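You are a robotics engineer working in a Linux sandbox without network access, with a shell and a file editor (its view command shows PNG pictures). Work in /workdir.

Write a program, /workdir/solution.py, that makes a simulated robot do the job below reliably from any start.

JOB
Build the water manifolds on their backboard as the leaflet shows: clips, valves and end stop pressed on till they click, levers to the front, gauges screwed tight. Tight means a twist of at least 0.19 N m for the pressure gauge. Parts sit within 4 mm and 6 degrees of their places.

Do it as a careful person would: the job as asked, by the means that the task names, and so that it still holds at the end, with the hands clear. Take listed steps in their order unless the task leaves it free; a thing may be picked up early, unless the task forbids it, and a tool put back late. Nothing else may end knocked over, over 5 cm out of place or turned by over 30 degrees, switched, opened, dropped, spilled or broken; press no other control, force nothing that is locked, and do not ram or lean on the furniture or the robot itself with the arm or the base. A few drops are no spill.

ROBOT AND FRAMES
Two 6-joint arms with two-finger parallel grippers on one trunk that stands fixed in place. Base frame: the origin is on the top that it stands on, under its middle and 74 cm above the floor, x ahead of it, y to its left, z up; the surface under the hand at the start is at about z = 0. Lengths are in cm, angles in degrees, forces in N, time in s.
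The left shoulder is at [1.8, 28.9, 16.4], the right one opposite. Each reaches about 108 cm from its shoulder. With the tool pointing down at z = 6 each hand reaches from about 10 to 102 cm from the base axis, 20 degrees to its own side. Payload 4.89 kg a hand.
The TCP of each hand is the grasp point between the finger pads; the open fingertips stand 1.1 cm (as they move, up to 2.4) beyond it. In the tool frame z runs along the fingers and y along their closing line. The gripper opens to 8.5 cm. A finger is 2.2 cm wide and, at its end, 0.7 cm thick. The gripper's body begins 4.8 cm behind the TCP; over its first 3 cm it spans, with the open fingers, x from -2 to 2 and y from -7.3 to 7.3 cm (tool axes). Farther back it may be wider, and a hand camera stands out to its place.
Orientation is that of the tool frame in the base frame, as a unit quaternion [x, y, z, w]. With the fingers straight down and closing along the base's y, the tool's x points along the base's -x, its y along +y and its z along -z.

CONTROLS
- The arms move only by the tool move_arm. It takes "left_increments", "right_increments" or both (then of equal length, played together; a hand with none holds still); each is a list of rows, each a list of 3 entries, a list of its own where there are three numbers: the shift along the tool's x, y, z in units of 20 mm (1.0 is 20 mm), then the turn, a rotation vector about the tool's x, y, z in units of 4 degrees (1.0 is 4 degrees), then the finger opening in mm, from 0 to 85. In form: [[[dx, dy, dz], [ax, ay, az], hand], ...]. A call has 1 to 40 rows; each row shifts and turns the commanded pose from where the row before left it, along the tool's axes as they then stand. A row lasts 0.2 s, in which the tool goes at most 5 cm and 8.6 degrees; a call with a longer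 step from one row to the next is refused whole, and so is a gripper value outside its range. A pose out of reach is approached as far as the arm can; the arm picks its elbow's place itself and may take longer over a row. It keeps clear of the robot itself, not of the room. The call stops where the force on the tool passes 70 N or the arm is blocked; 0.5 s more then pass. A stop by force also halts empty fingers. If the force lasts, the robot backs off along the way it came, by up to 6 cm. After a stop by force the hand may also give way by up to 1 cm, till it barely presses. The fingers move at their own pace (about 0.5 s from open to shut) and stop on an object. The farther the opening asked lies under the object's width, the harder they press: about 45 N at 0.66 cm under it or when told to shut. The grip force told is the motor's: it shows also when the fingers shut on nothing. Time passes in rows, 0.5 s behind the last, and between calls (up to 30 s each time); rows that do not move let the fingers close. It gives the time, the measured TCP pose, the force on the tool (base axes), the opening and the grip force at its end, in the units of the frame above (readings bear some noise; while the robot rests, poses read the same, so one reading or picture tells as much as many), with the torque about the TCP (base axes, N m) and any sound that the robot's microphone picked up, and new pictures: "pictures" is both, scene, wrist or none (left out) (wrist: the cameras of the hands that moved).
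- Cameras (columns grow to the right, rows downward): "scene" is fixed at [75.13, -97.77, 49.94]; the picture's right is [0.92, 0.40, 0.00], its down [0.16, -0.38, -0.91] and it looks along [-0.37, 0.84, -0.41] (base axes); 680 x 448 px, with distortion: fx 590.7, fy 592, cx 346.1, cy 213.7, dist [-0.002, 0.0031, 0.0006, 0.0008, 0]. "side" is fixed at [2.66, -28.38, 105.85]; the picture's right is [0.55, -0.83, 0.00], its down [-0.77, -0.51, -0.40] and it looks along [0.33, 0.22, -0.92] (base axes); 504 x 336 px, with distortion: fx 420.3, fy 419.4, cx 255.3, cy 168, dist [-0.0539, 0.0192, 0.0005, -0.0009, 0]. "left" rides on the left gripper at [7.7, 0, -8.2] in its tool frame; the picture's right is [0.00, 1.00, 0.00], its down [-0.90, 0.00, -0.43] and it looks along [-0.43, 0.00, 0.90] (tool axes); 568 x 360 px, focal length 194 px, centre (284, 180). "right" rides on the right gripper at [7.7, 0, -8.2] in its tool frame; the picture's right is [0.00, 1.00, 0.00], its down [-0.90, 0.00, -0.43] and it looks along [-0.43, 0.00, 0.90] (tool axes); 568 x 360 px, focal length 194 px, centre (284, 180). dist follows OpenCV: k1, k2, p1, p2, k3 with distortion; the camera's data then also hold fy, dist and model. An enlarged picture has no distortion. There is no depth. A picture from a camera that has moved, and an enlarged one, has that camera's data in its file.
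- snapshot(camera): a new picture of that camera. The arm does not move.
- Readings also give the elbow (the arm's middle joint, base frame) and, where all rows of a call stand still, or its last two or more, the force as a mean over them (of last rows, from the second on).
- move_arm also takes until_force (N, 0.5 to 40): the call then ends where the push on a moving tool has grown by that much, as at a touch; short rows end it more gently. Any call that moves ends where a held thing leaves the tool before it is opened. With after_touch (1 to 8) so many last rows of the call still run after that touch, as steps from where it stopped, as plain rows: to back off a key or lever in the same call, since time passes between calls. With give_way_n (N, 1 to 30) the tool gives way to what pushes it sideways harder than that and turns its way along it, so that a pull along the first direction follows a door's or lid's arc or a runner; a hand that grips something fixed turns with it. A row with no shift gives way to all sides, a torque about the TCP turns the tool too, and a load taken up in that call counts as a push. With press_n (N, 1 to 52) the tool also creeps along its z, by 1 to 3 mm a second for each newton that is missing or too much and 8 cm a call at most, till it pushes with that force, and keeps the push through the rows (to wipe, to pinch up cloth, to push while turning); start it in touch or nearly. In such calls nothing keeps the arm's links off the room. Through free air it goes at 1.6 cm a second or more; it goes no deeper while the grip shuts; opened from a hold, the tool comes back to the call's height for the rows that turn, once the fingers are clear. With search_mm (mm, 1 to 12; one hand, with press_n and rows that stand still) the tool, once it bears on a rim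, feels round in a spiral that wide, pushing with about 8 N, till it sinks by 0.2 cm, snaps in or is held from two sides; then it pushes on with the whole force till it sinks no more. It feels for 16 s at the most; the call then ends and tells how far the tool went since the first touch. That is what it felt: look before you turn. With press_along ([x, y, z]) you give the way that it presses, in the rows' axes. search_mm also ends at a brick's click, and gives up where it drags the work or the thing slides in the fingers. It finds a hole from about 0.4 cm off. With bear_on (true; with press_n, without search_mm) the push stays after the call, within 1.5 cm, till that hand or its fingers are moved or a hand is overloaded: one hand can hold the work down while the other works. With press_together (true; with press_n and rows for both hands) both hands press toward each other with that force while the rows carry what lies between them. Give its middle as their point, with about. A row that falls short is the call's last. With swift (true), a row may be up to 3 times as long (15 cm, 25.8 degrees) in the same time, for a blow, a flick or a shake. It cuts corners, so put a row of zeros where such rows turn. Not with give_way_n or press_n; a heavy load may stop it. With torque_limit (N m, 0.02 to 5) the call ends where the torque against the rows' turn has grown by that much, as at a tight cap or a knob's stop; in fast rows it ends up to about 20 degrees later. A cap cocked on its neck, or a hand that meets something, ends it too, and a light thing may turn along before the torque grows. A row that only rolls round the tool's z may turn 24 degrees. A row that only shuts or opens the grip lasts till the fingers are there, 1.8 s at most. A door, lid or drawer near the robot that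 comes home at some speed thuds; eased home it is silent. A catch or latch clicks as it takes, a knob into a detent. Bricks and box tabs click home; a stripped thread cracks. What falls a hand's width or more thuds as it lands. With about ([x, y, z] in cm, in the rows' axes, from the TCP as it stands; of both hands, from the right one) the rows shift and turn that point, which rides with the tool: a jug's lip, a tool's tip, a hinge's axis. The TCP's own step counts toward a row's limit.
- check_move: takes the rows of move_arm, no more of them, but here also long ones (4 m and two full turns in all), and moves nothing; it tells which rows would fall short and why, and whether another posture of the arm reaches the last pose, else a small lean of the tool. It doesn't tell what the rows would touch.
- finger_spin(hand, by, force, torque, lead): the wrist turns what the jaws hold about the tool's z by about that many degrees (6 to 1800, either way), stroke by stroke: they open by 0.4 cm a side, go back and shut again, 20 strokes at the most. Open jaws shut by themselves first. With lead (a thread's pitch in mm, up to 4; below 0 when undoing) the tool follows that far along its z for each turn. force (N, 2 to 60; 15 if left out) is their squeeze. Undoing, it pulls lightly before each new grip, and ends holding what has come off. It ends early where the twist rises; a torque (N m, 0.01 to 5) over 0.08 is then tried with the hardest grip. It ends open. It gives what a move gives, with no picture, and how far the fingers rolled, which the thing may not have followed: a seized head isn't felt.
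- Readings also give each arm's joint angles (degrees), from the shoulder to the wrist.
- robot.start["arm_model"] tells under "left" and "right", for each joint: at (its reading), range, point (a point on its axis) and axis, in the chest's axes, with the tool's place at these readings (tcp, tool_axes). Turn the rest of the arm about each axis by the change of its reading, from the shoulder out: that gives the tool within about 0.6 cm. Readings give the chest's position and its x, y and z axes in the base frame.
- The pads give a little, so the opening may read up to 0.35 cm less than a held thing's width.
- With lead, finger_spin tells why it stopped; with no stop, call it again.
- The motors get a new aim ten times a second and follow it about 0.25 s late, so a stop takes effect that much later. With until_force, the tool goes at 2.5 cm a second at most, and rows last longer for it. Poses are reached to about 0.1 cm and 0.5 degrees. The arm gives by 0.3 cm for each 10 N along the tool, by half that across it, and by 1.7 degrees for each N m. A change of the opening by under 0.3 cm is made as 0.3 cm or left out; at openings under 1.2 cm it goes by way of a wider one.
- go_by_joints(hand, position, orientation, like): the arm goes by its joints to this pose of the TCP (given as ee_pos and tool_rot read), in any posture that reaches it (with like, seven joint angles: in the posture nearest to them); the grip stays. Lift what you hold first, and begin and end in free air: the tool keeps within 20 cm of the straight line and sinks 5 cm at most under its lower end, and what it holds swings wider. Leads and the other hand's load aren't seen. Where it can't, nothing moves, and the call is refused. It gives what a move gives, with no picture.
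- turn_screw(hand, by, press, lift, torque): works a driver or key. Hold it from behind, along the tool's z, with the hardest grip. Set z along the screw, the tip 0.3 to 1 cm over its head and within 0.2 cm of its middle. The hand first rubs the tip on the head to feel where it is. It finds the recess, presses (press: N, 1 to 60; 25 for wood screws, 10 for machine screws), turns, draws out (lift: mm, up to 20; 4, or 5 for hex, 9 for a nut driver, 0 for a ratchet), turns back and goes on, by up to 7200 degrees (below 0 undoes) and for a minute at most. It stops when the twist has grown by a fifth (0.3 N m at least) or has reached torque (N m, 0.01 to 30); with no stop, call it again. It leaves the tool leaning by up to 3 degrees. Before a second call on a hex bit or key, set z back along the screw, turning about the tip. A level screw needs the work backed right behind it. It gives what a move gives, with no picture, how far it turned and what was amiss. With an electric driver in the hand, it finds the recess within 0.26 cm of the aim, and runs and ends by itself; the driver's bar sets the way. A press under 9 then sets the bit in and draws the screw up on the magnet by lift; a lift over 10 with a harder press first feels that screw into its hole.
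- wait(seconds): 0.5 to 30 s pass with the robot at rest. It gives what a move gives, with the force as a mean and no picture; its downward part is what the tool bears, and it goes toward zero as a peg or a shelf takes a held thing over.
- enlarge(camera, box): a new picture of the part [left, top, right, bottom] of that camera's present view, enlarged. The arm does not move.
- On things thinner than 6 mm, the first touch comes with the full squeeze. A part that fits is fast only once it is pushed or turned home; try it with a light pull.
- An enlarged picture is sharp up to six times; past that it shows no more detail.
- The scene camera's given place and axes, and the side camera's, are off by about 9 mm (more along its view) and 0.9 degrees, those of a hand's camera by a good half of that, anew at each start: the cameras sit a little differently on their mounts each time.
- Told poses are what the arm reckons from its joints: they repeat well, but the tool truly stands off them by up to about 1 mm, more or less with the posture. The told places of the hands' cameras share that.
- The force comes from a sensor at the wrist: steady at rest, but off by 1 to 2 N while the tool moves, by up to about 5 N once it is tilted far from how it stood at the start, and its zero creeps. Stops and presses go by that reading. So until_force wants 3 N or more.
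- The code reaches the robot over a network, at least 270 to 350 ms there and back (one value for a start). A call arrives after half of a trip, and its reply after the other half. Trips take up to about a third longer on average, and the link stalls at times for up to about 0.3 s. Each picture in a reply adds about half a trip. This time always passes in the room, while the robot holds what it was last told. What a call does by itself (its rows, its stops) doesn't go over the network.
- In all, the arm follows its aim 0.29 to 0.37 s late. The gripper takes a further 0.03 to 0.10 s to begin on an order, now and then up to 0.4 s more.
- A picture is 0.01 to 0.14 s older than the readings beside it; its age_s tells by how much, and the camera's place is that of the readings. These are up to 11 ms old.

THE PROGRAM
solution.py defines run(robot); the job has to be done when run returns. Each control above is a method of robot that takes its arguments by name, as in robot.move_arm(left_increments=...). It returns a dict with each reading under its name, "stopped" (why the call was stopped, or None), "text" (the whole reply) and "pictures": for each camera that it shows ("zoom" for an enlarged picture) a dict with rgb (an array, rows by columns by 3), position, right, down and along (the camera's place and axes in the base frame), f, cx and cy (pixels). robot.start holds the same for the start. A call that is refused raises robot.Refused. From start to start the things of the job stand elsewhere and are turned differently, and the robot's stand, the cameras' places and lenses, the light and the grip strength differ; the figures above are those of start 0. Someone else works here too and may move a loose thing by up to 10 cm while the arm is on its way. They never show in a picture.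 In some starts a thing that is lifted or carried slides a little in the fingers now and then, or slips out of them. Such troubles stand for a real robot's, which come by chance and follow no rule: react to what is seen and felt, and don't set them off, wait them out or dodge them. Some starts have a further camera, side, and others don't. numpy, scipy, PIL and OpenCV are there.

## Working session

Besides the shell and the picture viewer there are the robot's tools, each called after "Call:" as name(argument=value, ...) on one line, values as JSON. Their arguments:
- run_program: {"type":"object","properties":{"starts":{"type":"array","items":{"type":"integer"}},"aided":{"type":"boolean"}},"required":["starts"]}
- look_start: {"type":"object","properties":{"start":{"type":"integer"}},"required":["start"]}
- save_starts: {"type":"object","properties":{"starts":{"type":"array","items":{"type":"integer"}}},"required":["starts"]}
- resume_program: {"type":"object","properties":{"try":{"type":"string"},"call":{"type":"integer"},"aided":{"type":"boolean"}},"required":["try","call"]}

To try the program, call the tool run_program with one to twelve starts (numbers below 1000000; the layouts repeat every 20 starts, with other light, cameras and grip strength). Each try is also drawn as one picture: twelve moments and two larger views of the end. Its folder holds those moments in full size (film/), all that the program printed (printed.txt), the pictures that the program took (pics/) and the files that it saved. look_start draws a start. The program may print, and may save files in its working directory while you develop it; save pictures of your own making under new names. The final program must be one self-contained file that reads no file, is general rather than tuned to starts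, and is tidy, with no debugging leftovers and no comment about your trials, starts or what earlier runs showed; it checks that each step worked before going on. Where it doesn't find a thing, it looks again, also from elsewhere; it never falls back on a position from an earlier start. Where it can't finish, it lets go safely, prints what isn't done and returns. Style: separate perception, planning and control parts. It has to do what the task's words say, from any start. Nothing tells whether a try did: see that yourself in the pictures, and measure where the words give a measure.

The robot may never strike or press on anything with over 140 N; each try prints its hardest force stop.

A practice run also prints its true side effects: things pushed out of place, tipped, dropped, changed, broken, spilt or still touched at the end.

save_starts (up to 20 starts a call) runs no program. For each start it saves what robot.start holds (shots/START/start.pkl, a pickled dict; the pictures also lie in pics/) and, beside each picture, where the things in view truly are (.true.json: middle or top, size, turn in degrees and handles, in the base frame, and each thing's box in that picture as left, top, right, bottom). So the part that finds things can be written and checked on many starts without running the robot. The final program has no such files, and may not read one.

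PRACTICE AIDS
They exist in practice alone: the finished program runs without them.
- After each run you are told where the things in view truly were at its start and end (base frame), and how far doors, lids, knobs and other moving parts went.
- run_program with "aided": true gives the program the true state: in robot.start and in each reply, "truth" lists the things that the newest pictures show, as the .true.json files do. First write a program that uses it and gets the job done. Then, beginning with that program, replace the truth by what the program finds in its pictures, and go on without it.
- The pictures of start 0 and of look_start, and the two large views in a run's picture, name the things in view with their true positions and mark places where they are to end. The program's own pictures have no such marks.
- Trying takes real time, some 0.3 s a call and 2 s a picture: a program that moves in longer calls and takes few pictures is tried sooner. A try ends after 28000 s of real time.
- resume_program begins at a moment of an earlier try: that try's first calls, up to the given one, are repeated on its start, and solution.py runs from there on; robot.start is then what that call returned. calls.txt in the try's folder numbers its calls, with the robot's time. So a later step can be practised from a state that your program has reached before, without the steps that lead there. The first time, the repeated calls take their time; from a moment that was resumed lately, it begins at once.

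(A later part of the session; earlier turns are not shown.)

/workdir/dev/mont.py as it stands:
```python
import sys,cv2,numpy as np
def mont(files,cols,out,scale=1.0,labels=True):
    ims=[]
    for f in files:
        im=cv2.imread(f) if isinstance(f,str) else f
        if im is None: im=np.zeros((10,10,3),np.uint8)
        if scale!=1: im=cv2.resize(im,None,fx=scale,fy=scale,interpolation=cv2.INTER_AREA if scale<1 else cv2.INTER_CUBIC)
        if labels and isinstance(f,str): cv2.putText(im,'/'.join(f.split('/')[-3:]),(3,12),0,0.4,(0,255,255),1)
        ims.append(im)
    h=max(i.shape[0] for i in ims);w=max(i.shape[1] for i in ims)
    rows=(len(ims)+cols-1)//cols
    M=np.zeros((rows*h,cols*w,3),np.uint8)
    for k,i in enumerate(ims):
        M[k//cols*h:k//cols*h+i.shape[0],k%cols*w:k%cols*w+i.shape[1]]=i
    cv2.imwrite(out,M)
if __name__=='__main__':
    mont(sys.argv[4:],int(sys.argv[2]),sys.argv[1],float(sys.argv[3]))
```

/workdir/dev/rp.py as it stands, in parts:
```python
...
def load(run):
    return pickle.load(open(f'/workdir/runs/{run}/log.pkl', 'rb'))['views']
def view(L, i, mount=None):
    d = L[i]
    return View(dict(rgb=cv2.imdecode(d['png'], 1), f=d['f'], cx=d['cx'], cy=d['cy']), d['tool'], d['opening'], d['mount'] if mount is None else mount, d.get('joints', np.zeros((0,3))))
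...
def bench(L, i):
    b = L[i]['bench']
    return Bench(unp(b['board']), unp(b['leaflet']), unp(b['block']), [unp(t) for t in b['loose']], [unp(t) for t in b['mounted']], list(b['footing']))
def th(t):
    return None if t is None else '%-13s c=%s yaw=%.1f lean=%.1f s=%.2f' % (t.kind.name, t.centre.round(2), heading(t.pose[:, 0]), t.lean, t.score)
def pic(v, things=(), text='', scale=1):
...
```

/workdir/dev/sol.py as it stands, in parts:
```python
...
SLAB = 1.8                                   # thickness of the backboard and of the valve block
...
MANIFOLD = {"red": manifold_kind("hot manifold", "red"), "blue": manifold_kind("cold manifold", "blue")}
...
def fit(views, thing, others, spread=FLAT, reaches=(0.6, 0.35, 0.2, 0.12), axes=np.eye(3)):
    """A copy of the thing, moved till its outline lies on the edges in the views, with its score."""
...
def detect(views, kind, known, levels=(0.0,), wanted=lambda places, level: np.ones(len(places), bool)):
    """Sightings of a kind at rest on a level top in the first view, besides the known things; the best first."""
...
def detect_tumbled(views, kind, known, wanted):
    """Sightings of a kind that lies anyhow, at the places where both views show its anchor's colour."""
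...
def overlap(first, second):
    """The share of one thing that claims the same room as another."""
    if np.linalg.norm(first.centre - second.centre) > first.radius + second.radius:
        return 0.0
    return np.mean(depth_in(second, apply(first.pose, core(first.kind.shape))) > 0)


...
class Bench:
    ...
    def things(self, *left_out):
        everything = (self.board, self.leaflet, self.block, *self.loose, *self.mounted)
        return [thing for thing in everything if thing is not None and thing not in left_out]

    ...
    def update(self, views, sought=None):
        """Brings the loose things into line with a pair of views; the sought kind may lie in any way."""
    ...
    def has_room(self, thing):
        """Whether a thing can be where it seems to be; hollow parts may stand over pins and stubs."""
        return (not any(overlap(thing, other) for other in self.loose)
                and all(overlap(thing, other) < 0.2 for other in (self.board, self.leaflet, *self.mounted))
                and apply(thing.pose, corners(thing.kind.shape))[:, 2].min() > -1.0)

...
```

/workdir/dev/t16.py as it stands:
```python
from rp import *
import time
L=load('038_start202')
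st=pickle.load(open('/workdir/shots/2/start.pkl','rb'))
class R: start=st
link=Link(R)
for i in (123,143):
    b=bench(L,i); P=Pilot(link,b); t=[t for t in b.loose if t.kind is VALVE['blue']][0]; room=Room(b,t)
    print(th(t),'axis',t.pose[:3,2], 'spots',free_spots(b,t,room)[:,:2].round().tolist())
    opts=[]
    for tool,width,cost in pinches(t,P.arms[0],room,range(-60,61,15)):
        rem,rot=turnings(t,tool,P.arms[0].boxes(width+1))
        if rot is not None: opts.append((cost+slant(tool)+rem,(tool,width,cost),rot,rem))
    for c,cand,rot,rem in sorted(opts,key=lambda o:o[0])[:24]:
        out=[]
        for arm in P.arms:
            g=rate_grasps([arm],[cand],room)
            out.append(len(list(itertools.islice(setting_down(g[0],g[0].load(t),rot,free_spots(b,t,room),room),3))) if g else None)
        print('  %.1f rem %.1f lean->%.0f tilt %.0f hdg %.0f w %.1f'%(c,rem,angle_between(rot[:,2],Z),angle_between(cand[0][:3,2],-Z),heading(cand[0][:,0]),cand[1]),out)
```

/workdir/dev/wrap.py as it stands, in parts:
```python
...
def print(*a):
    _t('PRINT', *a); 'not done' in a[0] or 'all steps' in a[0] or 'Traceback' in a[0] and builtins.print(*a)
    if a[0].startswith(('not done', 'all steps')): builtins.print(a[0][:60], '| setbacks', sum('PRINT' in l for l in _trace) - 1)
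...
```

```bash
cd /workdir && grep -n "" runs/038_start206/trace.txt | sed -n '/attempt cold manifold/,/attempt left clip/p' | grep -v ' park ' | cut -c1-220 | head -50; grep -B3 -A8 "isn't where" runs/038_start206/trace.txt | cut -c1-200; echo; grep -B12 -A8 "isn't where" runs/038_start209/trace.txt | cut -c1-200; ls runs/038_start202
```

```text
36:[152 280s] == attempt cold manifold
37:[159 288s]  scan right v36 [42. -8.  3.] 63 loose 12
38:[167 303s]  scan right v38 [34. -6.  2.] 63 loose 12
39:[175 315s]  scan right v40 [ 43. -16.   2.] 63 loose 12
40:[183 328s]  scan right v42 [ 33. -21.   3.] 63 loose 11
41:[191 349s]  scan right v44 [42. -8.  3.] 83 loose 11
42:[199 373s]  scan right v46 [ 33. -21.   3.] 83 loose 13
43:[207 394s]  scan right v48 [ 26. -32.   4.] 47 loose 12
44:[207 394s]  inspect cold manifold c=[ 26.21 -31.79   1.77] yaw=142.8 lean=87.8 s=0.55 []
45:[214 427s]    move_a r {'until_force': 7} p [30.51, -30.82, 3.23] F [1.5, -1.5, 0.4] Mz -0.27 w 2.95   
46:[217 432s] PRINT cold manifold: the fingers didn't shut on the cold manifold
47:[218 434s] == attempt cold manifold
48:[227 447s]  scan right v51 [ 26. -32.   2.] 47 loose 12
49:[227 447s]  inspect cold manifold c=[ 26.22 -31.77   1.77] yaw=142.8 lean=87.8 s=0.48 []
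50:[234 483s]    move_a r {'until_force': 7} p [30.52, -30.85, 3.13] F [1.2, -1.4, 0.8] Mz -0.24 w 2.92   
51:[237 488s] PRINT cold manifold: the fingers didn't shut on the cold manifold
52:[238 490s] == attempt cold manifold
53:[247 503s]  scan right v54 [ 26. -32.   2.] 47 loose 11
54:[247 503s]  inspect cold manifold c=[ 23.71 -31.22   2.75] yaw=-37.1 lean=0.0 s=0.75 []
56:[258 541s]    move_a l {'until_force': 7} p [23.46, -31.01, 3.46] F [-0.6, 0.1, 0.6] Mz 0.01 w 4.25   
57:[260 543s]   held v56 d [-0.12 -0.01  0.12] rot [ 0.  -0.3 -0.3] s 0.84  nominal [ 23.75 -31.19   2.76] -37.1 []
58:[260 543s]  picked v56 left w 2.81/2.80 open 4.2 cost 3.3 hdg 143 tilt 0 []
59:[265 551s]   held v57 d [-0.1  -0.02  0.06] rot [-0.1 -0.7 -0.2] s 0.87  nominal [ 34.77 -13.16  10.21] -45.0 []
60:[265 551s]  carried; tool [ 34.46 -12.91   6.36]
61:[266 557s]    move_a l {'until_force': 8} p [34.5, -12.9, 6.37] F [-0.6, 0.2, -2.1] Mz 0.15 w 2.81 stopped in row 21 (lef  
62:[277 572s]  seat v59 [0.03 0.05 0.   0.04] 0.71 [] ideal [ 34.73 -13.18   5.65]
64:[289 601s] REVIEW v61 ['left clip', 'right clip', 'red valve on outlet 1', 'red valve on outlet 2', 'end stop on outlet 3', 'blue valve on outlet 1', 'blue valve on outlet 2', 'blue valve on outlet 3', 'gauge on the h
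65:[289 601s] == attempt left clip
[401 797s]  seat v82 [ 0.07 -0.    0.    0.12] 0.82 [] ideal [34.94 -1.98 10.71]
[401 797s] == attempt red valve on outlet 2
[409 809s]  scan left v84 [18. 15.  4.] 30 loose 7
[409 809s] PRINT red valve on outlet 2: the red valve isn't where it was
[411 819s] == attempt red valve on outlet 2
[419 829s]  scan left v86 [18. 15.  4.] 37 loose 7
[427 852s]  scan left v88 [11.  3.  6.] 30 loose 7
[427 852s]  inspect red valve c=[10.49  3.07  6.  ] yaw=-69.3 lean=0.0 s=0.85 []
[433 889s]    move_a l {'until_force': 7} p [10.96, 3.21, 10.41] F [-0.6, 0.3, 0.4] Mz -0.01 w 2.95   
[435 891s]   held v90 d [ 0.1  -0.   -0.23] rot [-0.1 -1.9 -1.8] s 0.73  nominal [10.49  3.06  6.01] -69.3 []
[435 891s]  picked v90 left w 1.51/1.55 open 3.0 cost 1.9 hdg 21 tilt 0 []
[440 900s]   held v91 d [ 0.19 -0.01 -0.4 ] rot [-0.2 -2.7  0.4] s 0.57  nominal [38.39 -5.51 15.17] -44.8 []

[104 200s]    known blue valve c=[39.24 37.92  6.01] yaw=-85.2 lean=0.0 s=0.75
[104 200s]    known end stop c=[39.2  44.01  3.3 ] yaw=-1.5 lean=0.0 s=0.83
[104 200s]    known clip c=[27.14 17.24  3.4 ] yaw=178.8 lean=5.9 s=0.56
[104 200s]    known clip c=[26.73 15.37  1.11] yaw=-179.9 lean=0.0 s=0.77
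[104 200s]    known gauge c=[ 20.93 -26.06   2.12] yaw=0.5 lean=0.0 s=0.93
[104 200s]    known cold manifold c=[19.02 -1.72  2.75] yaw=-100.0 lean=0.0 s=0.87
[104 200s]    known clip c=[ 34.58 -30.22   1.11] yaw=-82.1 lean=0.0 s=0.95
[104 200s]    known clip c=[ 38.55 -18.65   1.1 ] yaw=-119.9 lean=0.0 s=0.91
[104 200s]    known gauge c=[ 51.6  -31.93   2.12] yaw=-4.3 lean=0.0 s=0.97
[104 200s] == attempt hot manifold
[112 214s]  scan left v25 [39. 39.  2.] 63 loose 12
[120 238s]  scan left v27 [28.  9.  5.] 47 loose 12
[120 238s] PRINT hot manifold: the hot manifold isn't where it was
[120 238s] == attempt hot manifold
[129 263s]  scan left v29 [28. 11.  3.] 47 loose 12
[129 263s]  inspect hot manifold c=[27.55 11.2   2.75] yaw=-89.5 lean=0.0 s=0.75 []
[136 283s]    move_a l {'until_force': 7} p [27.55, 11.47, 3.36] F [-0.8, -0.3, -0.2] Mz 0.01 w 3.57   
[138 284s]   held v31 d [-0.01  0.06  0.03] rot [ 0.  -1.  -0.1] s 0.87  nominal [27.53 11.22  2.76] -89.5 []
[138 284s]  picked v31 left w 2.79/2.80 open 3.5 cost 1.1 hdg 91 tilt 0 []
[143 291s]   held v32 d [-0.02  0.05  0.02] rot [-0.  -1.1 -0. ] s 0.84  nominal [43.7   6.2  10.15] -90.0 []
[143 291s]  carried; tool [43.77  6.45  6.26]
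calls.txt
film
film.png
log.pkl
pics
printed.txt
solution.py
trace.txt
```

```bash
cd /workdir/dev && sed -i 's/for i in (123,143)/for i in (122,142)/' t16.py && timeout 550 python t16.py
```

```text
blue valve    c=[22.83 29.9   1.09] yaw=-153.7 lean=90.0 s=0.74 axis [-0.44  0.9   0.  ] spots [[24.0, 25.0], [27.0, 34.0], [30.0, 31.0], [30.0, 36.0], [33.0, 34.0], [36.0, 36.0], [19.0, 25.0], [22.0, 22.0], [39.0, 39.0], [16.0, 22.0], [19.0, 19.0], [30.0, 25.0], [27.0, 22.0], [33.0, 28.0], [36.0, 31.0], [39.0, 34.0], [41.0, 36.0], [24.0, 19.0], [13.0, 19.0], [16.0, 17.0]]
  2.3 rem 1.6 lean->0 tilt 15 hdg 116 w 3.4 [None, 3]
  4.1 rem 3.8 lean->90 tilt 0 hdg 116 w 3.4 [None, 3]
  4.1 rem 3.8 lean->90 tilt 0 hdg -64 w 3.4 [None, 3]
  4.5 rem 3.8 lean->90 tilt 15 hdg 116 w 3.4 [3, 3]
  4.5 rem 3.8 lean->90 tilt 15 hdg -64 w 3.4 [3, 3]
  4.5 rem 3.8 lean->90 tilt 15 hdg -64 w 3.4 [None, 3]
  4.5 rem 1.6 lean->0 tilt 15 hdg 120 w 3.5 [None, 3]
  4.6 rem 2.7 lean->13 tilt 30 hdg 116 w 2.4 [None, None]
  4.6 rem 2.7 lean->13 tilt 30 hdg -64 w 2.4 [None, None]
  5.0 rem -0.1 lean->0 tilt 45 hdg 105 w 3.6 [None, None]
  5.0 rem -0.1 lean->0 tilt 45 hdg -75 w 3.6 [None, None]
  5.0 rem 3.9 lean->90 tilt 30 hdg 116 w 3.4 [3, 3]
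  5.0 rem 3.9 lean->90 tilt 30 hdg -64 w 3.4 [3, 3]
  5.2 rem 0.6 lean->0 tilt 30 hdg 105 w 3.7 [None, None]
  5.5 rem 3.7 lean->90 tilt 18 hdg 116 w 3.2 [None, 3]
  5.5 rem 3.7 lean->90 tilt 18 hdg -64 w 3.2 [None, 3]
  6.1 rem 4.2 lean->105 tilt 45 hdg 116 w 3.4 [3, 3]
  6.2 rem 3.8 lean->90 tilt 0 hdg 120 w 3.5 [None, 3]
  6.2 rem 3.8 lean->90 tilt 0 hdg -60 w 3.5 [None, 3]
  6.3 rem 4.2 lean->105 tilt 45 hdg -64 w 3.4 [3, 3]
  6.5 rem 1.7 lean->0 tilt 15 hdg 105 w 3.8 [None, 3]
  6.6 rem 3.8 lean->90 tilt 15 hdg 120 w 3.5 [3, 3]
  6.6 rem 3.8 lean->90 tilt 15 hdg -60 w 3.5 [3, 3]
  6.7 rem 3.8 lean->90 tilt 15 hdg -60 w 3.5 [None, 3]
blue valve    c=[29.8  36.42  1.09] yaw=-74.4 lean=90.0 s=0.78 axis [-0.96 -0.27  0.  ] spots [[30.0, 31.0], [36.0, 36.0], [24.0, 31.0], [27.0, 28.0], [22.0, 28.0], [24.0, 25.0], [39.0, 39.0], [19.0, 25.0], [22.0, 22.0], [36.0, 31.0], [39.0, 34.0], [33.0, 28.0], [16.0, 22.0], [30.0, 25.0], [19.0, 19.0], [27.0, 22.0], [41.0, 36.0], [24.0, 19.0], [13.0, 19.0], [16.0, 17.0]]
  1.6 rem 0.5 lean->0 tilt 30 hdg -164 w 3.4 [None, 3]
  1.6 rem 0.5 lean->0 tilt 30 hdg 16 w 3.4 [None, 3]
  1.7 rem -0.2 lean->0 tilt 45 hdg -164 w 3.4 [None, 3]
  1.7 rem -0.2 lean->0 tilt 45 hdg 16 w 3.4 [None, 3]
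  2.3 rem 1.6 lean->0 tilt 15 hdg -164 w 3.4 [None, 3]
  2.7 rem -0.5 lean->0 tilt 60 hdg 16 w 3.4 [None, None]
  3.3 rem 0.5 lean->0 tilt 30 hdg -165 w 3.4 [None, 3]
  3.3 rem 0.5 lean->0 tilt 30 hdg 15 w 3.4 [None, 3]
  3.4 rem -0.2 lean->0 tilt 45 hdg -165 w 3.4 [None, None]
  3.4 rem -0.2 lean->0 tilt 45 hdg 15 w 3.4 [None, None]
  3.9 rem 1.6 lean->0 tilt 15 hdg -165 w 3.4 [None, 3]
  4.1 rem 3.8 lean->90 tilt 0 hdg -164 w 3.4 [3, 3]
  4.1 rem 3.8 lean->90 tilt 0 hdg 16 w 3.4 [None, 3]
  4.5 rem 3.8 lean->90 tilt 15 hdg -164 w 3.4 [3, 3]
  4.5 rem 3.8 lean->90 tilt 15 hdg 16 w 3.4 [None, 3]
  4.5 rem 3.8 lean->90 tilt 15 hdg 16 w 3.4 [None, 3]
  4.7 rem -0.5 lean->0 tilt 60 hdg 15 w 3.4 [None, None]
  5.0 rem 3.9 lean->90 tilt 30 hdg -164 w 3.4 [3, None]
  5.0 rem 3.9 lean->90 tilt 30 hdg 16 w 3.4 [None, None]
  5.5 rem 3.7 lean->90 tilt 18 hdg -164 w 3.2 [3, 3]
  5.5 rem 3.7 lean->90 tilt 18 hdg 16 w 3.2 [3, 3]
  5.6 rem -0.0 lean->0 tilt 45 hdg -150 w 3.5 [None, 3]
  5.6 rem -0.0 lean->0 tilt 45 hdg 30 w 3.5 [None, 3]
  5.7 rem 0.6 lean->0 tilt 30 hdg -150 w 3.5 [None, 3]
```

```bash
cd /workdir/dev && cat > t17.py <<'EOF'
from rp import *
L=load('038_start206')
ims=[]
for i in (41,42,45,46,47,48,50,51,53,54):
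    v=view(L,i); b=bench(L,i+1 if i%2 else i+1)
    ims.append(pic(v,[t for t in b.loose if t.kind is MANIFOLD['blue']],str(i)))
    print(i,[th(t) for t in b.loose if t.kind is MANIFOLD['blue']], v.eye)
cv2.imwrite('/tmp/a.png',np.vstack([np.hstack([cv2.resize(x,(568,360)) for x in ims[k:k+2]]) for k in range(0,10,2)]))
EOF
python t17.py; cat ../runs/038_start202/printed.txt | tail -5; grep known ../runs/038_start206/trace.txt | cut -c1-100
```

```text
41 [] [ 25.66 -27.85  38.78]
42 [] [ 25.6  -13.34  38.74]
45 [] [ 40.   -27.8   38.75]
46 ['cold manifold c=[ 25.87 -32.23   4.25] yaw=144.6 lean=167.4 s=0.72'] [ 25.55 -27.73  38.83]
47 ['cold manifold c=[ 25.87 -32.23   4.25] yaw=144.6 lean=167.4 s=0.72'] [ 17.87 -34.42  33.39]
48 ['cold manifold c=[ 26.21 -31.79   1.77] yaw=142.8 lean=87.8 s=0.55'] [ 28.05 -40.17  33.35]
50 ['cold manifold c=[ 26.21 -31.79   1.77] yaw=142.8 lean=87.8 s=0.55'] [ 32.01 -37.65  30.89]
51 ['cold manifold c=[ 26.22 -31.77   1.77] yaw=142.8 lean=87.8 s=0.48'] [ 20.35 -37.61  30.9 ]
53 ['cold manifold c=[ 26.24 -31.78   1.77] yaw=142.8 lean=87.8 s=0.48'] [ 18.29 -29.6   30.91]
54 ['cold manifold c=[ 23.71 -31.22   2.75] yaw=-37.1 lean=0.0 s=0.75'] [ 24.2  -39.74  30.87]
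not done: blue valve on outlet 3, gauge on the hot manifold, | setbacks 4
cpu 565s views 240
[117 216s]    known valve block c=[15.41  8.23  1.4 ] yaw=-68.7 lean=0.0 s=0.82
[117 216s]    known blue valve c=[19.51 13.05  6.  ] yaw=-69.4 lean=0.0 s=0.80
[117 216s]    known red valve c=[21.71  7.44  6.  ] yaw=-70.1 lean=0.0 s=0.79
[117 216s]    known blue valve c=[16.12  5.25  6.  ] yaw=-69.6 lean=0.0 s=0.76
[117 216s]    known blue valve c=[8.35 8.7  6.  ] yaw=-68.6 lean=0.0 s=0.75
[117 216s]    known red valve c=[10.52  3.09  6.  ] yaw=-69.7 lean=0.0 s=0.74
[117 216s]    known end stop c=[14.27 11.07  3.3 ] yaw=-1.3 lean=0.0 s=0.84
[117 216s]    known end stop c=[ 10.48 -22.56   1.51] yaw=8.1 lean=180.0 s=0.76
[117 216s]    known hot manifold c=[ 32.83 -20.56   2.75] yaw=-44.9 lean=0.0 s=0.71
[117 216s]    known clip c=[ 25.03 -32.39   1.94] yaw=54.9 lean=82.1 s=0.70
[117 216s]    known gauge c=[ 44.43 -43.39   2.12] yaw=-26.0 lean=0.0 s=0.94
[117 216s]    known clip c=[ 52.59 -33.83   1.1 ] yaw=-50.6 lean=0.0 s=0.89
[117 216s]    known clip c=[ 58.27 -41.39   1.1 ] yaw=-55.1 lean=0.0 s=0.84
[117 216s]    known gauge c=[ 68.81 -27.87   2.12] yaw=64.4 lean=0.0 s=0.83
```

View /tmp/a.png

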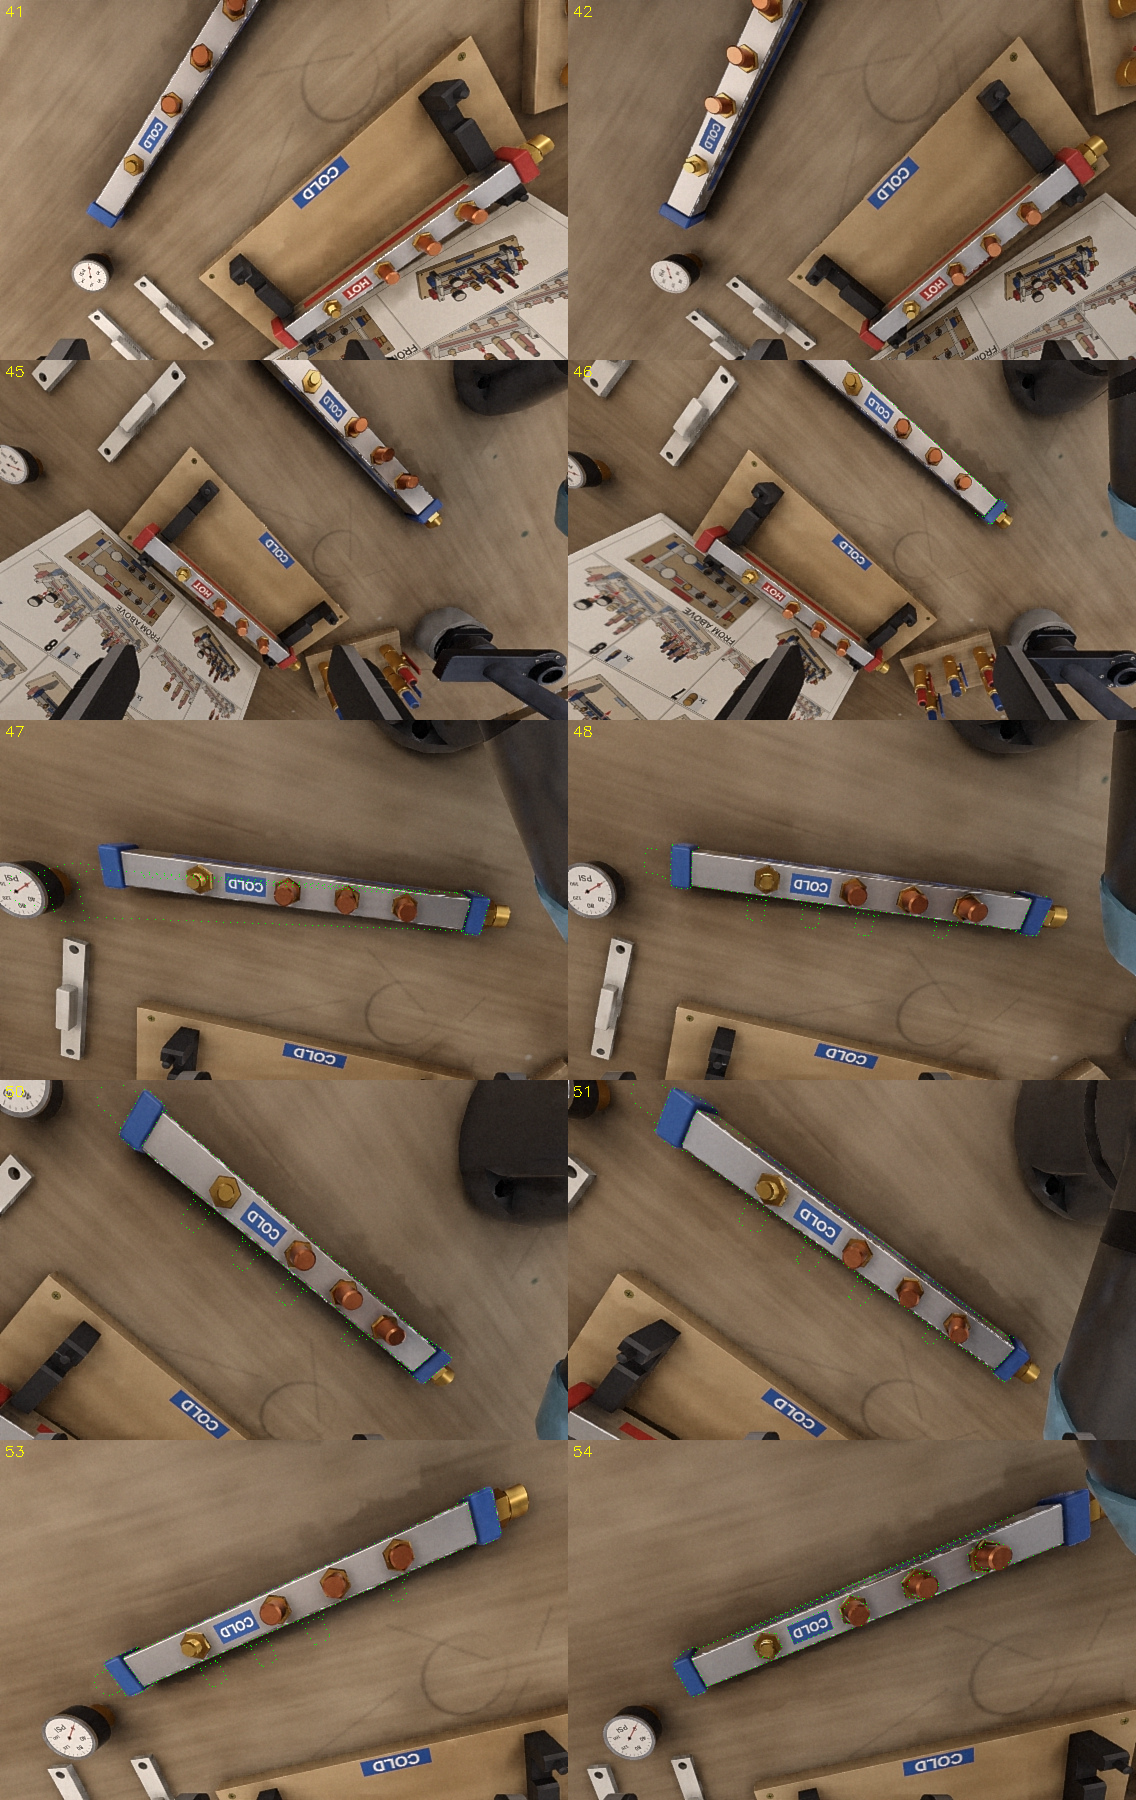

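```bash
cd /workdir/dev && cat > t18.py <<'EOF'
from rp import *
import sys
def replay(run,i,sought=None,near=None):
    L=load(run); b=bench(L,i); vs=[view(L,i),view(L,i+1)]
    c=np.mean([v.eye for v in vs],0)
    f=lambda ts:[print('    ',th(t)) for t in ts if np.linalg.norm((t.centre-near)[:2])<20]
    print(run,i,'before'); f(b.loose); b.update(vs,sought); print('  after'); f(b.loose)
for i in (41,45,47,50): replay('038_start206',i,MANIFOLD['blue'],np.array([24,-31,0]))
for i in (24,26): replay('038_start209',i,MANIFOLD['red'],np.array([27.5,11,0]))
EOF
python t18.py; cat t10.py
```

```text
038_start206 41 before
     end stop      c=[ 10.48 -22.56   1.51] yaw=8.1 lean=180.0 s=0.76
     clip          c=[ 25.03 -32.39   1.94] yaw=54.9 lean=82.1 s=0.70
  after
     end stop      c=[ 10.48 -22.56   1.51] yaw=8.1 lean=180.0 s=0.76
038_start206 45 before
  after
     cold manifold c=[ 26.06 -32.84   3.06] yaw=143.1 lean=174.8 s=0.56
     end stop      c=[ 10.9  -21.34   1.5 ] yaw=1.8 lean=0.0 s=0.60
038_start206 47 before
     cold manifold c=[ 25.87 -32.23   4.25] yaw=144.6 lean=167.4 s=0.72
     clip          c=[ 27.13 -34.45   1.  ] yaw=-166.8 lean=90.0 s=0.96
     end stop      c=[ 10.9  -21.25   1.5 ] yaw=4.2 lean=0.0 s=0.59
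  after
     end stop      c=[ 10.9  -21.25   1.5 ] yaw=4.2 lean=0.0 s=0.59
     cold manifold c=[ 26.22 -31.79   1.77] yaw=142.8 lean=87.6 s=0.55
038_start206 50 before
     end stop      c=[ 10.9  -21.25   1.5 ] yaw=4.2 lean=0.0 s=0.59
     cold manifold c=[ 26.21 -31.79   1.77] yaw=142.8 lean=87.8 s=0.55
  after
     end stop      c=[ 10.9  -21.25   1.5 ] yaw=4.2 lean=0.0 s=0.59
     cold manifold c=[ 26.22 -31.77   1.77] yaw=142.8 lean=87.8 s=0.48
038_start209 24 before
     clip          c=[27.14 17.24  3.4 ] yaw=178.8 lean=5.9 s=0.56
     clip          c=[26.73 15.37  1.11] yaw=-179.9 lean=0.0 s=0.77
     cold manifold c=[19.02 -1.72  2.75] yaw=-100.0 lean=0.0 s=0.87
  after
     cold manifold c=[19.02 -1.72  2.75] yaw=-100.0 lean=0.0 s=0.87
     hot manifold  c=[28.57  8.96  1.7 ] yaw=90.2 lean=90.0 s=0.51
038_start209 26 before
     cold manifold c=[19.02 -1.72  2.75] yaw=-100.0 lean=0.0 s=0.87
     hot manifold  c=[28.43  8.92  4.58] yaw=93.3 lean=166.2 s=0.75
  after
     cold manifold c=[19.07 -1.69  2.75] yaw=-100.0 lean=0.0 s=0.85
     hot manifold  c=[27.53 11.21  2.72] yaw=-89.4 lean=2.1 s=0.83
"""regression: replay scans of logged runs and compare with truth"""
from rp import *
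import time,re
OFF={'valve':lambda t:apply(t.pose,(0,-.45,4.2)),'manifold':lambda t:apply(t.pose,(-1.2,0,2.75))}
def centre(t):
    for k,f in OFF.items():
        if k in t.kind.name: return f(t)
    return t.centre
for run in sys.argv[2:]:
    L=load(run); tr=open(f'/workdir/runs/{run}/trace.txt').read()
    ids=[int(x)-1 for x in re.findall(r' scan \w+ v(\d+)',tr)][:int(sys.argv[1])]
    c=time.time(); bad=[]; sc={}; er={}
    for n,i in enumerate(ids):
        V=[view(L,i),view(L,i+1)]
        if n<4: b=bench(L,i) if n==0 else b
        else: b=bench(L,i)
        old=list(b.loose); b.update(V,None if n<4 else min(b.loose,key=lambda t:np.linalg.norm(V[0].project(t.centre[None])[0]-V[0].middle)).kind if b.loose else None)
        T=L[i]['truth']+L[i+1]['truth']
        for t in b.loose:
            if t in old: continue
            w=t.kind.name.split()[-1]
            d=min([np.linalg.norm(np.array(x['centre'])-centre(t)) for x in T if w in x['name'] and 'block' not in x['name'] and 'leaflet' not in x['name']]+[99])
            sc.setdefault(w,[]).append(t.score); er.setdefault(w,[]).append(d)
            if d>.6: bad.append((i,th(t),round(d,1)))
        if n==3: print(run,'after survey lacking',{k.name:b.lacking(k) for k in KIT if b.lacking(k)})
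    print('   %.0fs'%(time.time()-c),' '.join('%s %.2f/%.2f e%.2f'%(k,np.min(v),np.median(v),np.median(er[k])) for k,v in sc.items()))
    for x in bad[:5]: print('     BAD',*x)
```

```bash
cd /workdir/dev && cat > t19.py <<'EOF'
from rp import *
import sol
K=MANIFOLD['blue']
L=load('038_start206')
for i in (47,50):
    b=bench(L,i); vs=[view(L,i),view(L,i+1)]
    b.loose=[t for t in b.loose if t.kind is not K]
    true=[t for t in bench(L,55).loose if t.kind is K][0]
    print(i,'true', th(fit(vs,true,b.things())), b.has_room(true), [(o.kind.name,overlap(true,o)) for o in b.loose if overlap(true,o)])
    for order in (vs,vs[::-1]):
        print(' detect',[th(t) for t in detect(order,K,b.things(),(0,SLAB),b.may_hold)][:4])
    print(' tumbled',[th(t) for t in detect_tumbled(vs,K,b.things(),b.may_hold)][:4])
EOF
python t19.py; sed -n '/^def manifold/,/^def /p' src/10_models.py; grep -n "lookalikes" -B3 -A6 src/10_models.py | head -80
```

```text
47 true cold manifold c=[ 23.7  -31.24   2.75] yaw=-37.2 lean=0.0 s=0.69 False [('clip', np.float64(0.07454545454545454)), ('end stop', np.float64(0.06935064935064936))]
 detect ['cold manifold c=[ 23.7  -31.24   2.75] yaw=-37.2 lean=0.0 s=0.69']
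 detect ['cold manifold c=[ 23.7  -31.24   2.75] yaw=-37.2 lean=0.0 s=0.69', 'cold manifold c=[ 26.16 -31.79   1.7 ] yaw=142.8 lean=90.0 s=0.53', 'cold manifold c=[ 24.9  -33.47   1.7 ] yaw=142.8 lean=90.0 s=0.23', 'cold manifold c=[ 42.54 -42.79   2.75] yaw=153.4 lean=0.0 s=0.05']
 tumbled ['cold manifold c=[ 23.55 -31.32   1.59] yaw=-36.4 lean=176.2 s=0.74', 'cold manifold c=[ 23.74 -31.19   2.71] yaw=-37.1 lean=10.1 s=0.72', 'cold manifold c=[ 23.69 -31.31   1.55] yaw=-38.0 lean=174.7 s=0.70', 'cold manifold c=[ 23.7  -31.25   2.78] yaw=-37.2 lean=0.8 s=0.68']
50 true cold manifold c=[ 23.7  -31.23   2.75] yaw=-37.3 lean=0.0 s=0.71 False [('end stop', np.float64(0.06935064935064936))]
 detect ['cold manifold c=[ 23.7  -31.23   2.75] yaw=-37.3 lean=0.0 s=0.71']
 detect ['cold manifold c=[ 23.7  -31.23   2.75] yaw=-37.3 lean=0.0 s=0.71']
 tumbled ['cold manifold c=[ 23.7  -31.22   2.75] yaw=-37.2 lean=1.5 s=0.71', 'cold manifold c=[ 23.73 -31.2    2.68] yaw=-37.2 lean=7.1 s=0.70', 'cold manifold c=[ 23.83 -31.13   0.75] yaw=-36.6 lean=172.4 s=0.56', 'cold manifold c=[ 23.22 -31.94   1.38] yaw=-37.2 lean=98.2 s=0.53']
def manifold_kind(name, colour):
    inlet = shift(z=1.7) @ turn(Y, -90)
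    shape = [box("white", (-14.6, 14.6), (-1.4, 1.4), (0.3, 3.1), 0.1),
             box(colour, (-16.3, -14.6), (-1.7, 1.7), (0, 3.4), 0.3),
             box(colour, (14.6, 16.3), (-1.7, 1.7), (0, 3.4), 0.3),
             box(colour, (-11, 11), (-1.42, -1.4), (1.2, 2.2)),
             box(colour, (2.9, 6.3), (-0.8, 0.8), (3.1, 3.12)),
             lathe("brass", ((1.35, 16.3), (1.35, 17.2)), inlet, 6),
             lathe("brass", ((1.05, 17.2), (1.05, 18.6)), inlet, 12),
             lathe("brass", ((1.17, 3.1), (1.17, 3.5)), shift(PORT_X), 6),
             lathe("brass", ((0.57, 3.5), (0.57, 4.85)), shift(PORT_X), 12)]
    for x in STUB_X:
        shape += [lathe("brass", ((1.17, 3.1), (1.17, 3.55)), shift(x), 6),
                  lathe("copper", ((0.8, 3.55), (0.8, 5.3), (0.68, 5.5)), shift(x), 14)]
    shape = tuple(shape)
    return Kind(name, shape, ((15.45, 0, 1.7), (colour,)), 0.5, resting(shape, turn(X, 90), turn(X, -90)),
                tumbling(Y, (0, -8, 8), X, range(0, 360, 30)), lookalikes=(turn(Z, 180),),
                grips=tuple(Grip((-1.5, 0, z), (0, 180), 2.8) for z in (1.0, 2.1)),
                handles=((-1.5, 0, 1.7), (1.0, 0, 4.8), (-4.0, 0, 4.8), (-6.5, 0, 1.7), (3.8, 0, 1.7)), girth=1.9)


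def clip_kind():
33-    rests: tuple = (np.eye(4),)  # its poses at rest on a level top, upright first
34-    tumbles: tuple = ()          # the ways in which it may be turned when it has fallen on other things
35-    round: bool = False
36:    lookalikes: tuple = ()       # turns in its own frame that leave its silhouette much the same
37-    grips: tuple = ()            # the best first
38-    handles: tuple = ()          # points about which it can be pinched however it lies; the last is for tight places
39-    girth: float = 0.0           # how far it may stand out from a handle to either finger
40-
41-
42-@dataclass(eq=False)
--
107-                  lathe("copper", ((0.8, 3.55), (0.8, 5.3), (0.68, 5.5)), shift(x), 14)]
108-    shape = tuple(shape)
109-    return Kind(name, shape, ((15.45, 0, 1.7), (colour,)), 0.5, resting(shape, turn(X, 90), turn(X, -90)),
110:                tumbling(Y, (0, -8, 8), X, range(0, 360, 30)), lookalikes=(turn(Z, 180),),
111-                grips=tuple(Grip((-1.5, 0, z), (0, 180), 2.8) for z in (1.0, 2.1)),
112-                handles=((-1.5, 0, 1.7), (1.0, 0, 4.8), (-4.0, 0, 4.8), (-6.5, 0, 1.7), (3.8, 0, 1.7)), girth=1.9)
113-
114-
115-def clip_kind():
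116-    shape = (box("white", (-1, 1), (-7.4, 7.4), (0, 0.8)),
117-             box("white", (-0.69, 0.69), (-2.45, 2.45), (0.8, 2.2), 0.1),
118-             *(lathe("black", ((0.46, -0.01), (0.46, 0.81)), shift(y=y), 12) for y in (-6.55, 6.55)))
119-    return Kind("clip", shape, ((0, 0, 0.8), ("white",)), 0.4, resting(shape, turn(Y, 90), turn(Y, 180)),
120:                tumbling(X, (0, -12, 12, -26, 26), Y, range(0, 360, 45)), lookalikes=(shift(z=0.8) @ turn(Y, 180),),
121-                grips=(Grip((0, 0, 0.92), (90, -90), 1.35), Grip((0, 0, 0.92), (0, 180), 4.9)),
122-                handles=((0, 0, 1.8), *((0, y, 0.4) for y in (4, -4, 6.4, -6.4, 0))), girth=2.6)
123-
124-
125-def valve_kind(colour):
126-    shape = (lathe("brass", ((1.24, 0), (1.24, 5.7), (1.05, 6.0))),
--
141-             lathe("collar", ((1.1, 0), (1.1, 0.25))),
142-             lathe("bore", ((0.8, -0.01), (0.8, 0)), sides=14))
143-    return Kind("end stop", shape, ((0, 0, 1.5), ("brass",)), 0.35, resting(shape, turn(X, 90), turn(X, 180)),
144:                tumbling(X, range(0, 181, 20)), round=True, lookalikes=(shift(z=3) @ turn(X, 180),),
145-                grips=tuple(Grip((0, 0, z), ANY_YAW, 2.5) for z in (1.0, 2.0)),
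146-                handles=((0, 0, 1.5),), girth=2.0)
147-
148-
149-def gauge_kind():
150-    shape = (lathe("brass", ((1.12, 0), (1.21, 0.1), (1.21, 1.75)), sides=16),
```

```bash
cd /workdir && grep -l " pop" runs/*/trace.txt; grep -h -B5 -A4 "70 N" runs/038_start203/trace.txt | cut -c1-240; grep -l "70 N" runs/*/trace.txt; echo; grep -h "press_n': 50" runs/03[3-8]*/trace.txt | awk '{for(i=1;i<=NF;i++) if($i=="F") print $(i+3), ($0 ~ /snap/)}' | tr -d ']' | sort -n | xargs -n 24; for f in 22 36 50; do echo $f $(grep -h "press_n': $f" runs/03[3-8]*/trace.txt | grep -c snap); done; grep -c "press_n': 51" runs/*/trace.txt | grep -v ":0"
```

```text
runs/038_start202/trace.txt
runs/038_start203/trace.txt
runs/038_start207/trace.txt
[399 685s]   held v79 d [ 0.11 -0.03 -0.22] rot [-0.1 -1.1 -0.2] s 0.76  nominal [34.91 13.98 15.24] -90.0 []
[400 687s]  carried; tool [35.58 14.04 14.83]
[401 692s]    move_a l {'until_force': 6} p [35.54, 14.05, 16.36] F [0.1, -0.3, -2.6] Mz 0.02 w 1.51 stopped in row 22 (lef  
[402 695s]    move_a l {'press_n': 22} p [35.67, 14.04, 15.61] F [-2.8, 0.7, 20.4] Mz -0.01 w 1.51   
[403 697s]    move_a l {'press_n': 36} p [35.75, 14.04, 15.01] F [-1.6, 3.5, 31.8] Mz -0.01 w 1.51   
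[404 699s]    move_a l {'press_n': 50} p [35.7, 14.04, 14.64] F [-1.3, 1.2, 0.1] Mz -0.04 w 1.51 stopped in row 3 (left hand): the force on the tool passed its limit at 70 N (the readings are from after the stop); the commanded snap 
[415 711s]  seat v81 [0.22 0.06 0.   0.98] 0.66 [] ideal [34.9  14.04 10.71]
[415 711s] == attempt blue valve on outlet 2
[424 721s]  scan left v83 [40. 44.  6.] 30 loose 4
[424 721s]  inspect blue valve c=[39.67 43.65  6.  ] yaw=-59.6 lean=0.0 s=0.82 []
runs/023_start37/trace.txt
runs/038_start203/trace.txt

0.1 1 46.7 0 47.8 1 48.0 0 48.1 0 48.3 0 48.5 0 48.5 1 48.6 0 49.0 0 49.2 0 49.6 1
50.2 0 50.9 0 51.2 0
22 64
36 131
50 4
runs/037_start63/trace.txt:3
runs/038_start202/trace.txt:1
runs/038_start208/trace.txt:1
```

```bash
cd /workdir && grep -h -B14 -A3 "press_n': 51" runs/038_start208/trace.txt | cut -c1-200; echo; grep -h -B5 "press_n': 50" runs/03[38]*/trace.txt | grep -v -e held -e '^--' | cut -c1-130 | head -60
```

```text
[230 437s]  scan right v46 [ 59. -34.   1.] 34 loose 9
[230 437s]  inspect clip c=[ 59.12 -34.25   1.1 ] yaw=149.1 lean=0.0 s=0.85 []
[237 452s]    move_a r {'until_force': 7} p [59.08, -34.33, 3.44] F [0.2, 0.0, 0.5] Mz -0.03 w 2.76   
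[239 454s]   held v48 d [ 0.01 -0.01  0.  ] rot [ 0.  -0.1 -0. ] s 0.95  nominal [ 59.12 -34.25   1.11] 148.9 []
[239 454s]  picked v48 right w 1.29/1.35 open 2.8 cost 0.1 hdg -121 tilt 0 []
[244 462s]   held v49 d [ 0.03 -0.01 -0.01] rot [-0. -0.  0.] s 0.82  nominal [ 48.16 -20.57  11.63] 134.7 []
[244 462s]  carried; tool [ 48.03 -20.59   9.43]
[245 469s]    move_a r {'until_force': 6} p [48.05, -20.6, 9.76] F [0.6, 0.3, 1.1] Mz 0.01 w 1.29 stopped in row 32 (rig  
[246 472s]    move_a r {'press_n': 22} p [48.09, -20.54, 9.68] F [-5.4, 2.9, 21.0] Mz -0.05 w 1.29   
[247 475s]    move_a r {'press_n': 36} p [48.09, -20.53, 9.67] F [-10.1, 1.6, 36.5] Mz -0.08 w 1.29   
[248 477s]    move_a r {'press_n': 50} p [48.07, -20.51, 9.57] F [-11.2, 1.2, 48.5] Mz -0.08 w 1.32   
[259 490s]  seat v51 [0.02 0.24 0.   0.12] 0.94 [] ideal [ 48.09 -20.53   7.09]
[264 502s]    move_a r {'until_force': 6} p [48.11, -20.49, 10.75] F [0.0, -0.3, 1.0] Mz 0.02 w 0.0 stopped in row 26 (rig  
[265 505s]    move_a r {'press_n': 30} p [48.08, -20.5, 10.62] F [-7.7, -2.2, 28.8] Mz -0.02 w 0.0  snap 
[266 508s]    move_a r {'press_n': 51} p [48.08, -20.5, 10.61] F [-13.2, -3.9, 51.5] Mz -0.03 w 0.0   
[277 520s]  seat v53 [0.03 0.   0.   0.01] 0.96 [] ideal [ 48.09 -20.53   7.09]
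[277 520s] == attempt red valve on outlet 1
[286 532s]  scan left v55 [21. 15.  6.] 30 loose 8

[280 501s]  carried; tool [35.26 -1.46 14.89]
[281 508s]    move_a l {'until_force': 6} p [35.17, -1.47, 16.33] F [0.4, 0.5, -0.2] Mz -0.01 w 1.52 stopped in row 25 (lef  
[282 510s]    move_a l {'press_n': 22} p [35.23, -1.54, 15.56] F [-3.2, 3.9, 19.6] Mz -0.01 w 1.52   
[283 513s]    move_a l {'press_n': 36} p [35.21, -1.53, 15.11] F [-6.3, 2.9, 34.4] Mz 0.01 w 1.52  snap 
[284 516s]    move_a l {'press_n': 50} p [35.22, -1.54, 14.5] F [-9.6, 6.5, 49.2] Mz 0.01 w 1.52   
[434 772s]  carried; tool [ 32.59 -11.23  14.87]
[435 779s]    move_a l {'until_force': 6} p [32.61, -11.13, 16.07] F [0.4, 2.1, -2.9] Mz 0.0 w 1.52 stopped in row 27 (lef  
[436 782s]    move_a l {'press_n': 22} p [32.63, -11.23, 15.48] F [-1.5, 5.7, 20.4] Mz 0.01 w 1.52   
[437 784s]    move_a l {'press_n': 36} p [32.69, -11.21, 15.09] F [-2.1, 9.8, 34.4] Mz 0.05 w 1.52  snap 
[438 787s]    move_a l {'press_n': 50} p [32.7, -11.21, 14.5] F [-5.0, 13.1, 48.3] Mz 0.03 w 1.52   
[425 750s]  carried; tool [35.4   9.05 14.68]
[426 757s]    move_a l {'until_force': 6} p [35.36, 9.09, 16.18] F [1.1, -0.7, -1.7] Mz -0.01 w 1.52 stopped in row 25 (lef  
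[427 759s]    move_a l {'press_n': 22} p [35.36, 9.09, 15.45] F [-0.5, 1.1, 20.0] Mz -0.01 w 1.52   
[428 762s]    move_a l {'press_n': 36} p [35.56, 9.05, 15.08] F [-0.5, 2.5, 33.5] Mz 0.0 w 1.52   
[429 765s]    move_a l {'press_n': 50} p [35.46, 9.04, 14.49] F [-4.4, 4.8, 49.6] Mz 0.0 w 1.52  snap 
[235 466s]  carried; tool [47.97 20.38  8.94]
[236 472s]    move_a r {'until_force': 6} p [47.94, 20.35, 10.52] F [-1.2, -0.8, 0.0] Mz 0.05 w 4.99 stopped in row 24 (rig  
[238 489s]    move_a r {'press_n': 22} p [47.66, 20.05, 9.49] F [-2.2, -4.6, 20.5] Mz 0.52 w 4.99   
[239 492s]    move_a r {'press_n': 36} p [47.66, 20.05, 9.47] F [-3.8, -9.4, 36.0] Mz 1.29 w 4.99   
[240 494s]    move_a r {'press_n': 50} p [47.66, 20.05, 9.46] F [-6.5, -11.2, 49.0] Mz 0.43 w 4.99   
[514 989s]  carried; tool [38.6  16.69 14.85]
[515 994s]    move_a l {'until_force': 6} p [38.57, 16.75, 16.31] F [0.4, -0.7, -2.7] Mz 0.02 w 1.54 stopped in row 24 (lef  
[516 997s]    move_a l {'press_n': 22} p [38.66, 16.7, 15.61] F [-2.2, 0.2, 20.2] Mz 0.0 w 1.54   
[517 999s]    move_a l {'press_n': 36} p [38.74, 16.62, 15.1] F [-2.9, 0.1, 32.7] Mz 0.02 w 1.54   
[518 1002s]    move_a l {'press_n': 50} p [38.76, 16.64, 14.59] F [-7.1, 2.5, 47.8] Mz 0.01 w 1.54  snap 
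[400 687s]  carried; tool [35.58 14.04 14.83]
[401 692s]    move_a l {'until_force': 6} p [35.54, 14.05, 16.36] F [0.1, -0.3, -2.6] Mz 0.02 w 1.51 stopped in row 22 (lef  
[402 695s]    move_a l {'press_n': 22} p [35.67, 14.04, 15.61] F [-2.8, 0.7, 20.4] Mz -0.01 w 1.51   
[403 697s]    move_a l {'press_n': 36} p [35.75, 14.04, 15.01] F [-1.6, 3.5, 31.8] Mz -0.01 w 1.51   
[404 699s]    move_a l {'press_n': 50} p [35.7, 14.04, 14.64] F [-1.3, 1.2, 0.1] Mz -0.04 w 1.51 stopped in row 3 (left hand): the
[254 490s]  carried; tool [29.04 -1.28  9.37]
[255 498s]    move_a r {'until_force': 6} p [29.05, -1.24, 9.69] F [-1.5, -0.6, -0.1] Mz 0.0 w 1.29 stopped in row 31 (rig  
[256 500s]    move_a r {'press_n': 22} p [29.07, -1.22, 9.66] F [-6.4, -6.2, 24.1] Mz 0.0 w 1.29   
[257 503s]    move_a r {'press_n': 36} p [29.04, -1.27, 9.54] F [-12.0, -9.9, 37.6] Mz 0.0 w 1.29  snap 
[258 506s]    move_a r {'press_n': 50} p [29.09, -1.22, 9.31] F [-11.2, -10.0, 48.1] Mz 0.01 w 1.29   
[244 462s]  carried; tool [ 48.03 -20.59   9.43]
[245 469s]    move_a r {'until_force': 6} p [48.05, -20.6, 9.76] F [0.6, 0.3, 1.1] Mz 0.01 w 1.29 stopped in row 32 (rig  
[246 472s]    move_a r {'press_n': 22} p [48.09, -20.54, 9.68] F [-5.4, 2.9, 21.0] Mz -0.05 w 1.29   
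[247 475s]    move_a r {'press_n': 36} p [48.09, -20.53, 9.67] F [-10.1, 1.6, 36.5] Mz -0.08 w 1.29   
[248 477s]    move_a r {'press_n': 50} p [48.07, -20.51, 9.57] F [-11.2, 1.2, 48.5] Mz -0.08 w 1.32   
[343 632s]  carried; tool [38.9  -5.05 14.91]
[344 638s]    move_a l {'until_force': 6} p [38.82, -5.0, 16.31] F [0.0, -0.2, -2.0] Mz 0.01 w 1.53 stopped in row 24 (lef  
[345 641s]    move_a l {'press_n': 22} p [38.83, -5.04, 15.59] F [-3.1, 0.8, 19.6] Mz 0.02 w 1.53   
[346 643s]    move_a l {'press_n': 36} p [38.86, -5.05, 15.08] F [-5.2, 2.1, 33.4] Mz 0.01 w 1.53  snap 
[347 646s]    move_a l {'press_n': 50} p [38.83, -5.08, 14.44] F [-9.1, 5.9, 50.2] Mz 0.0 w 1.53   
```

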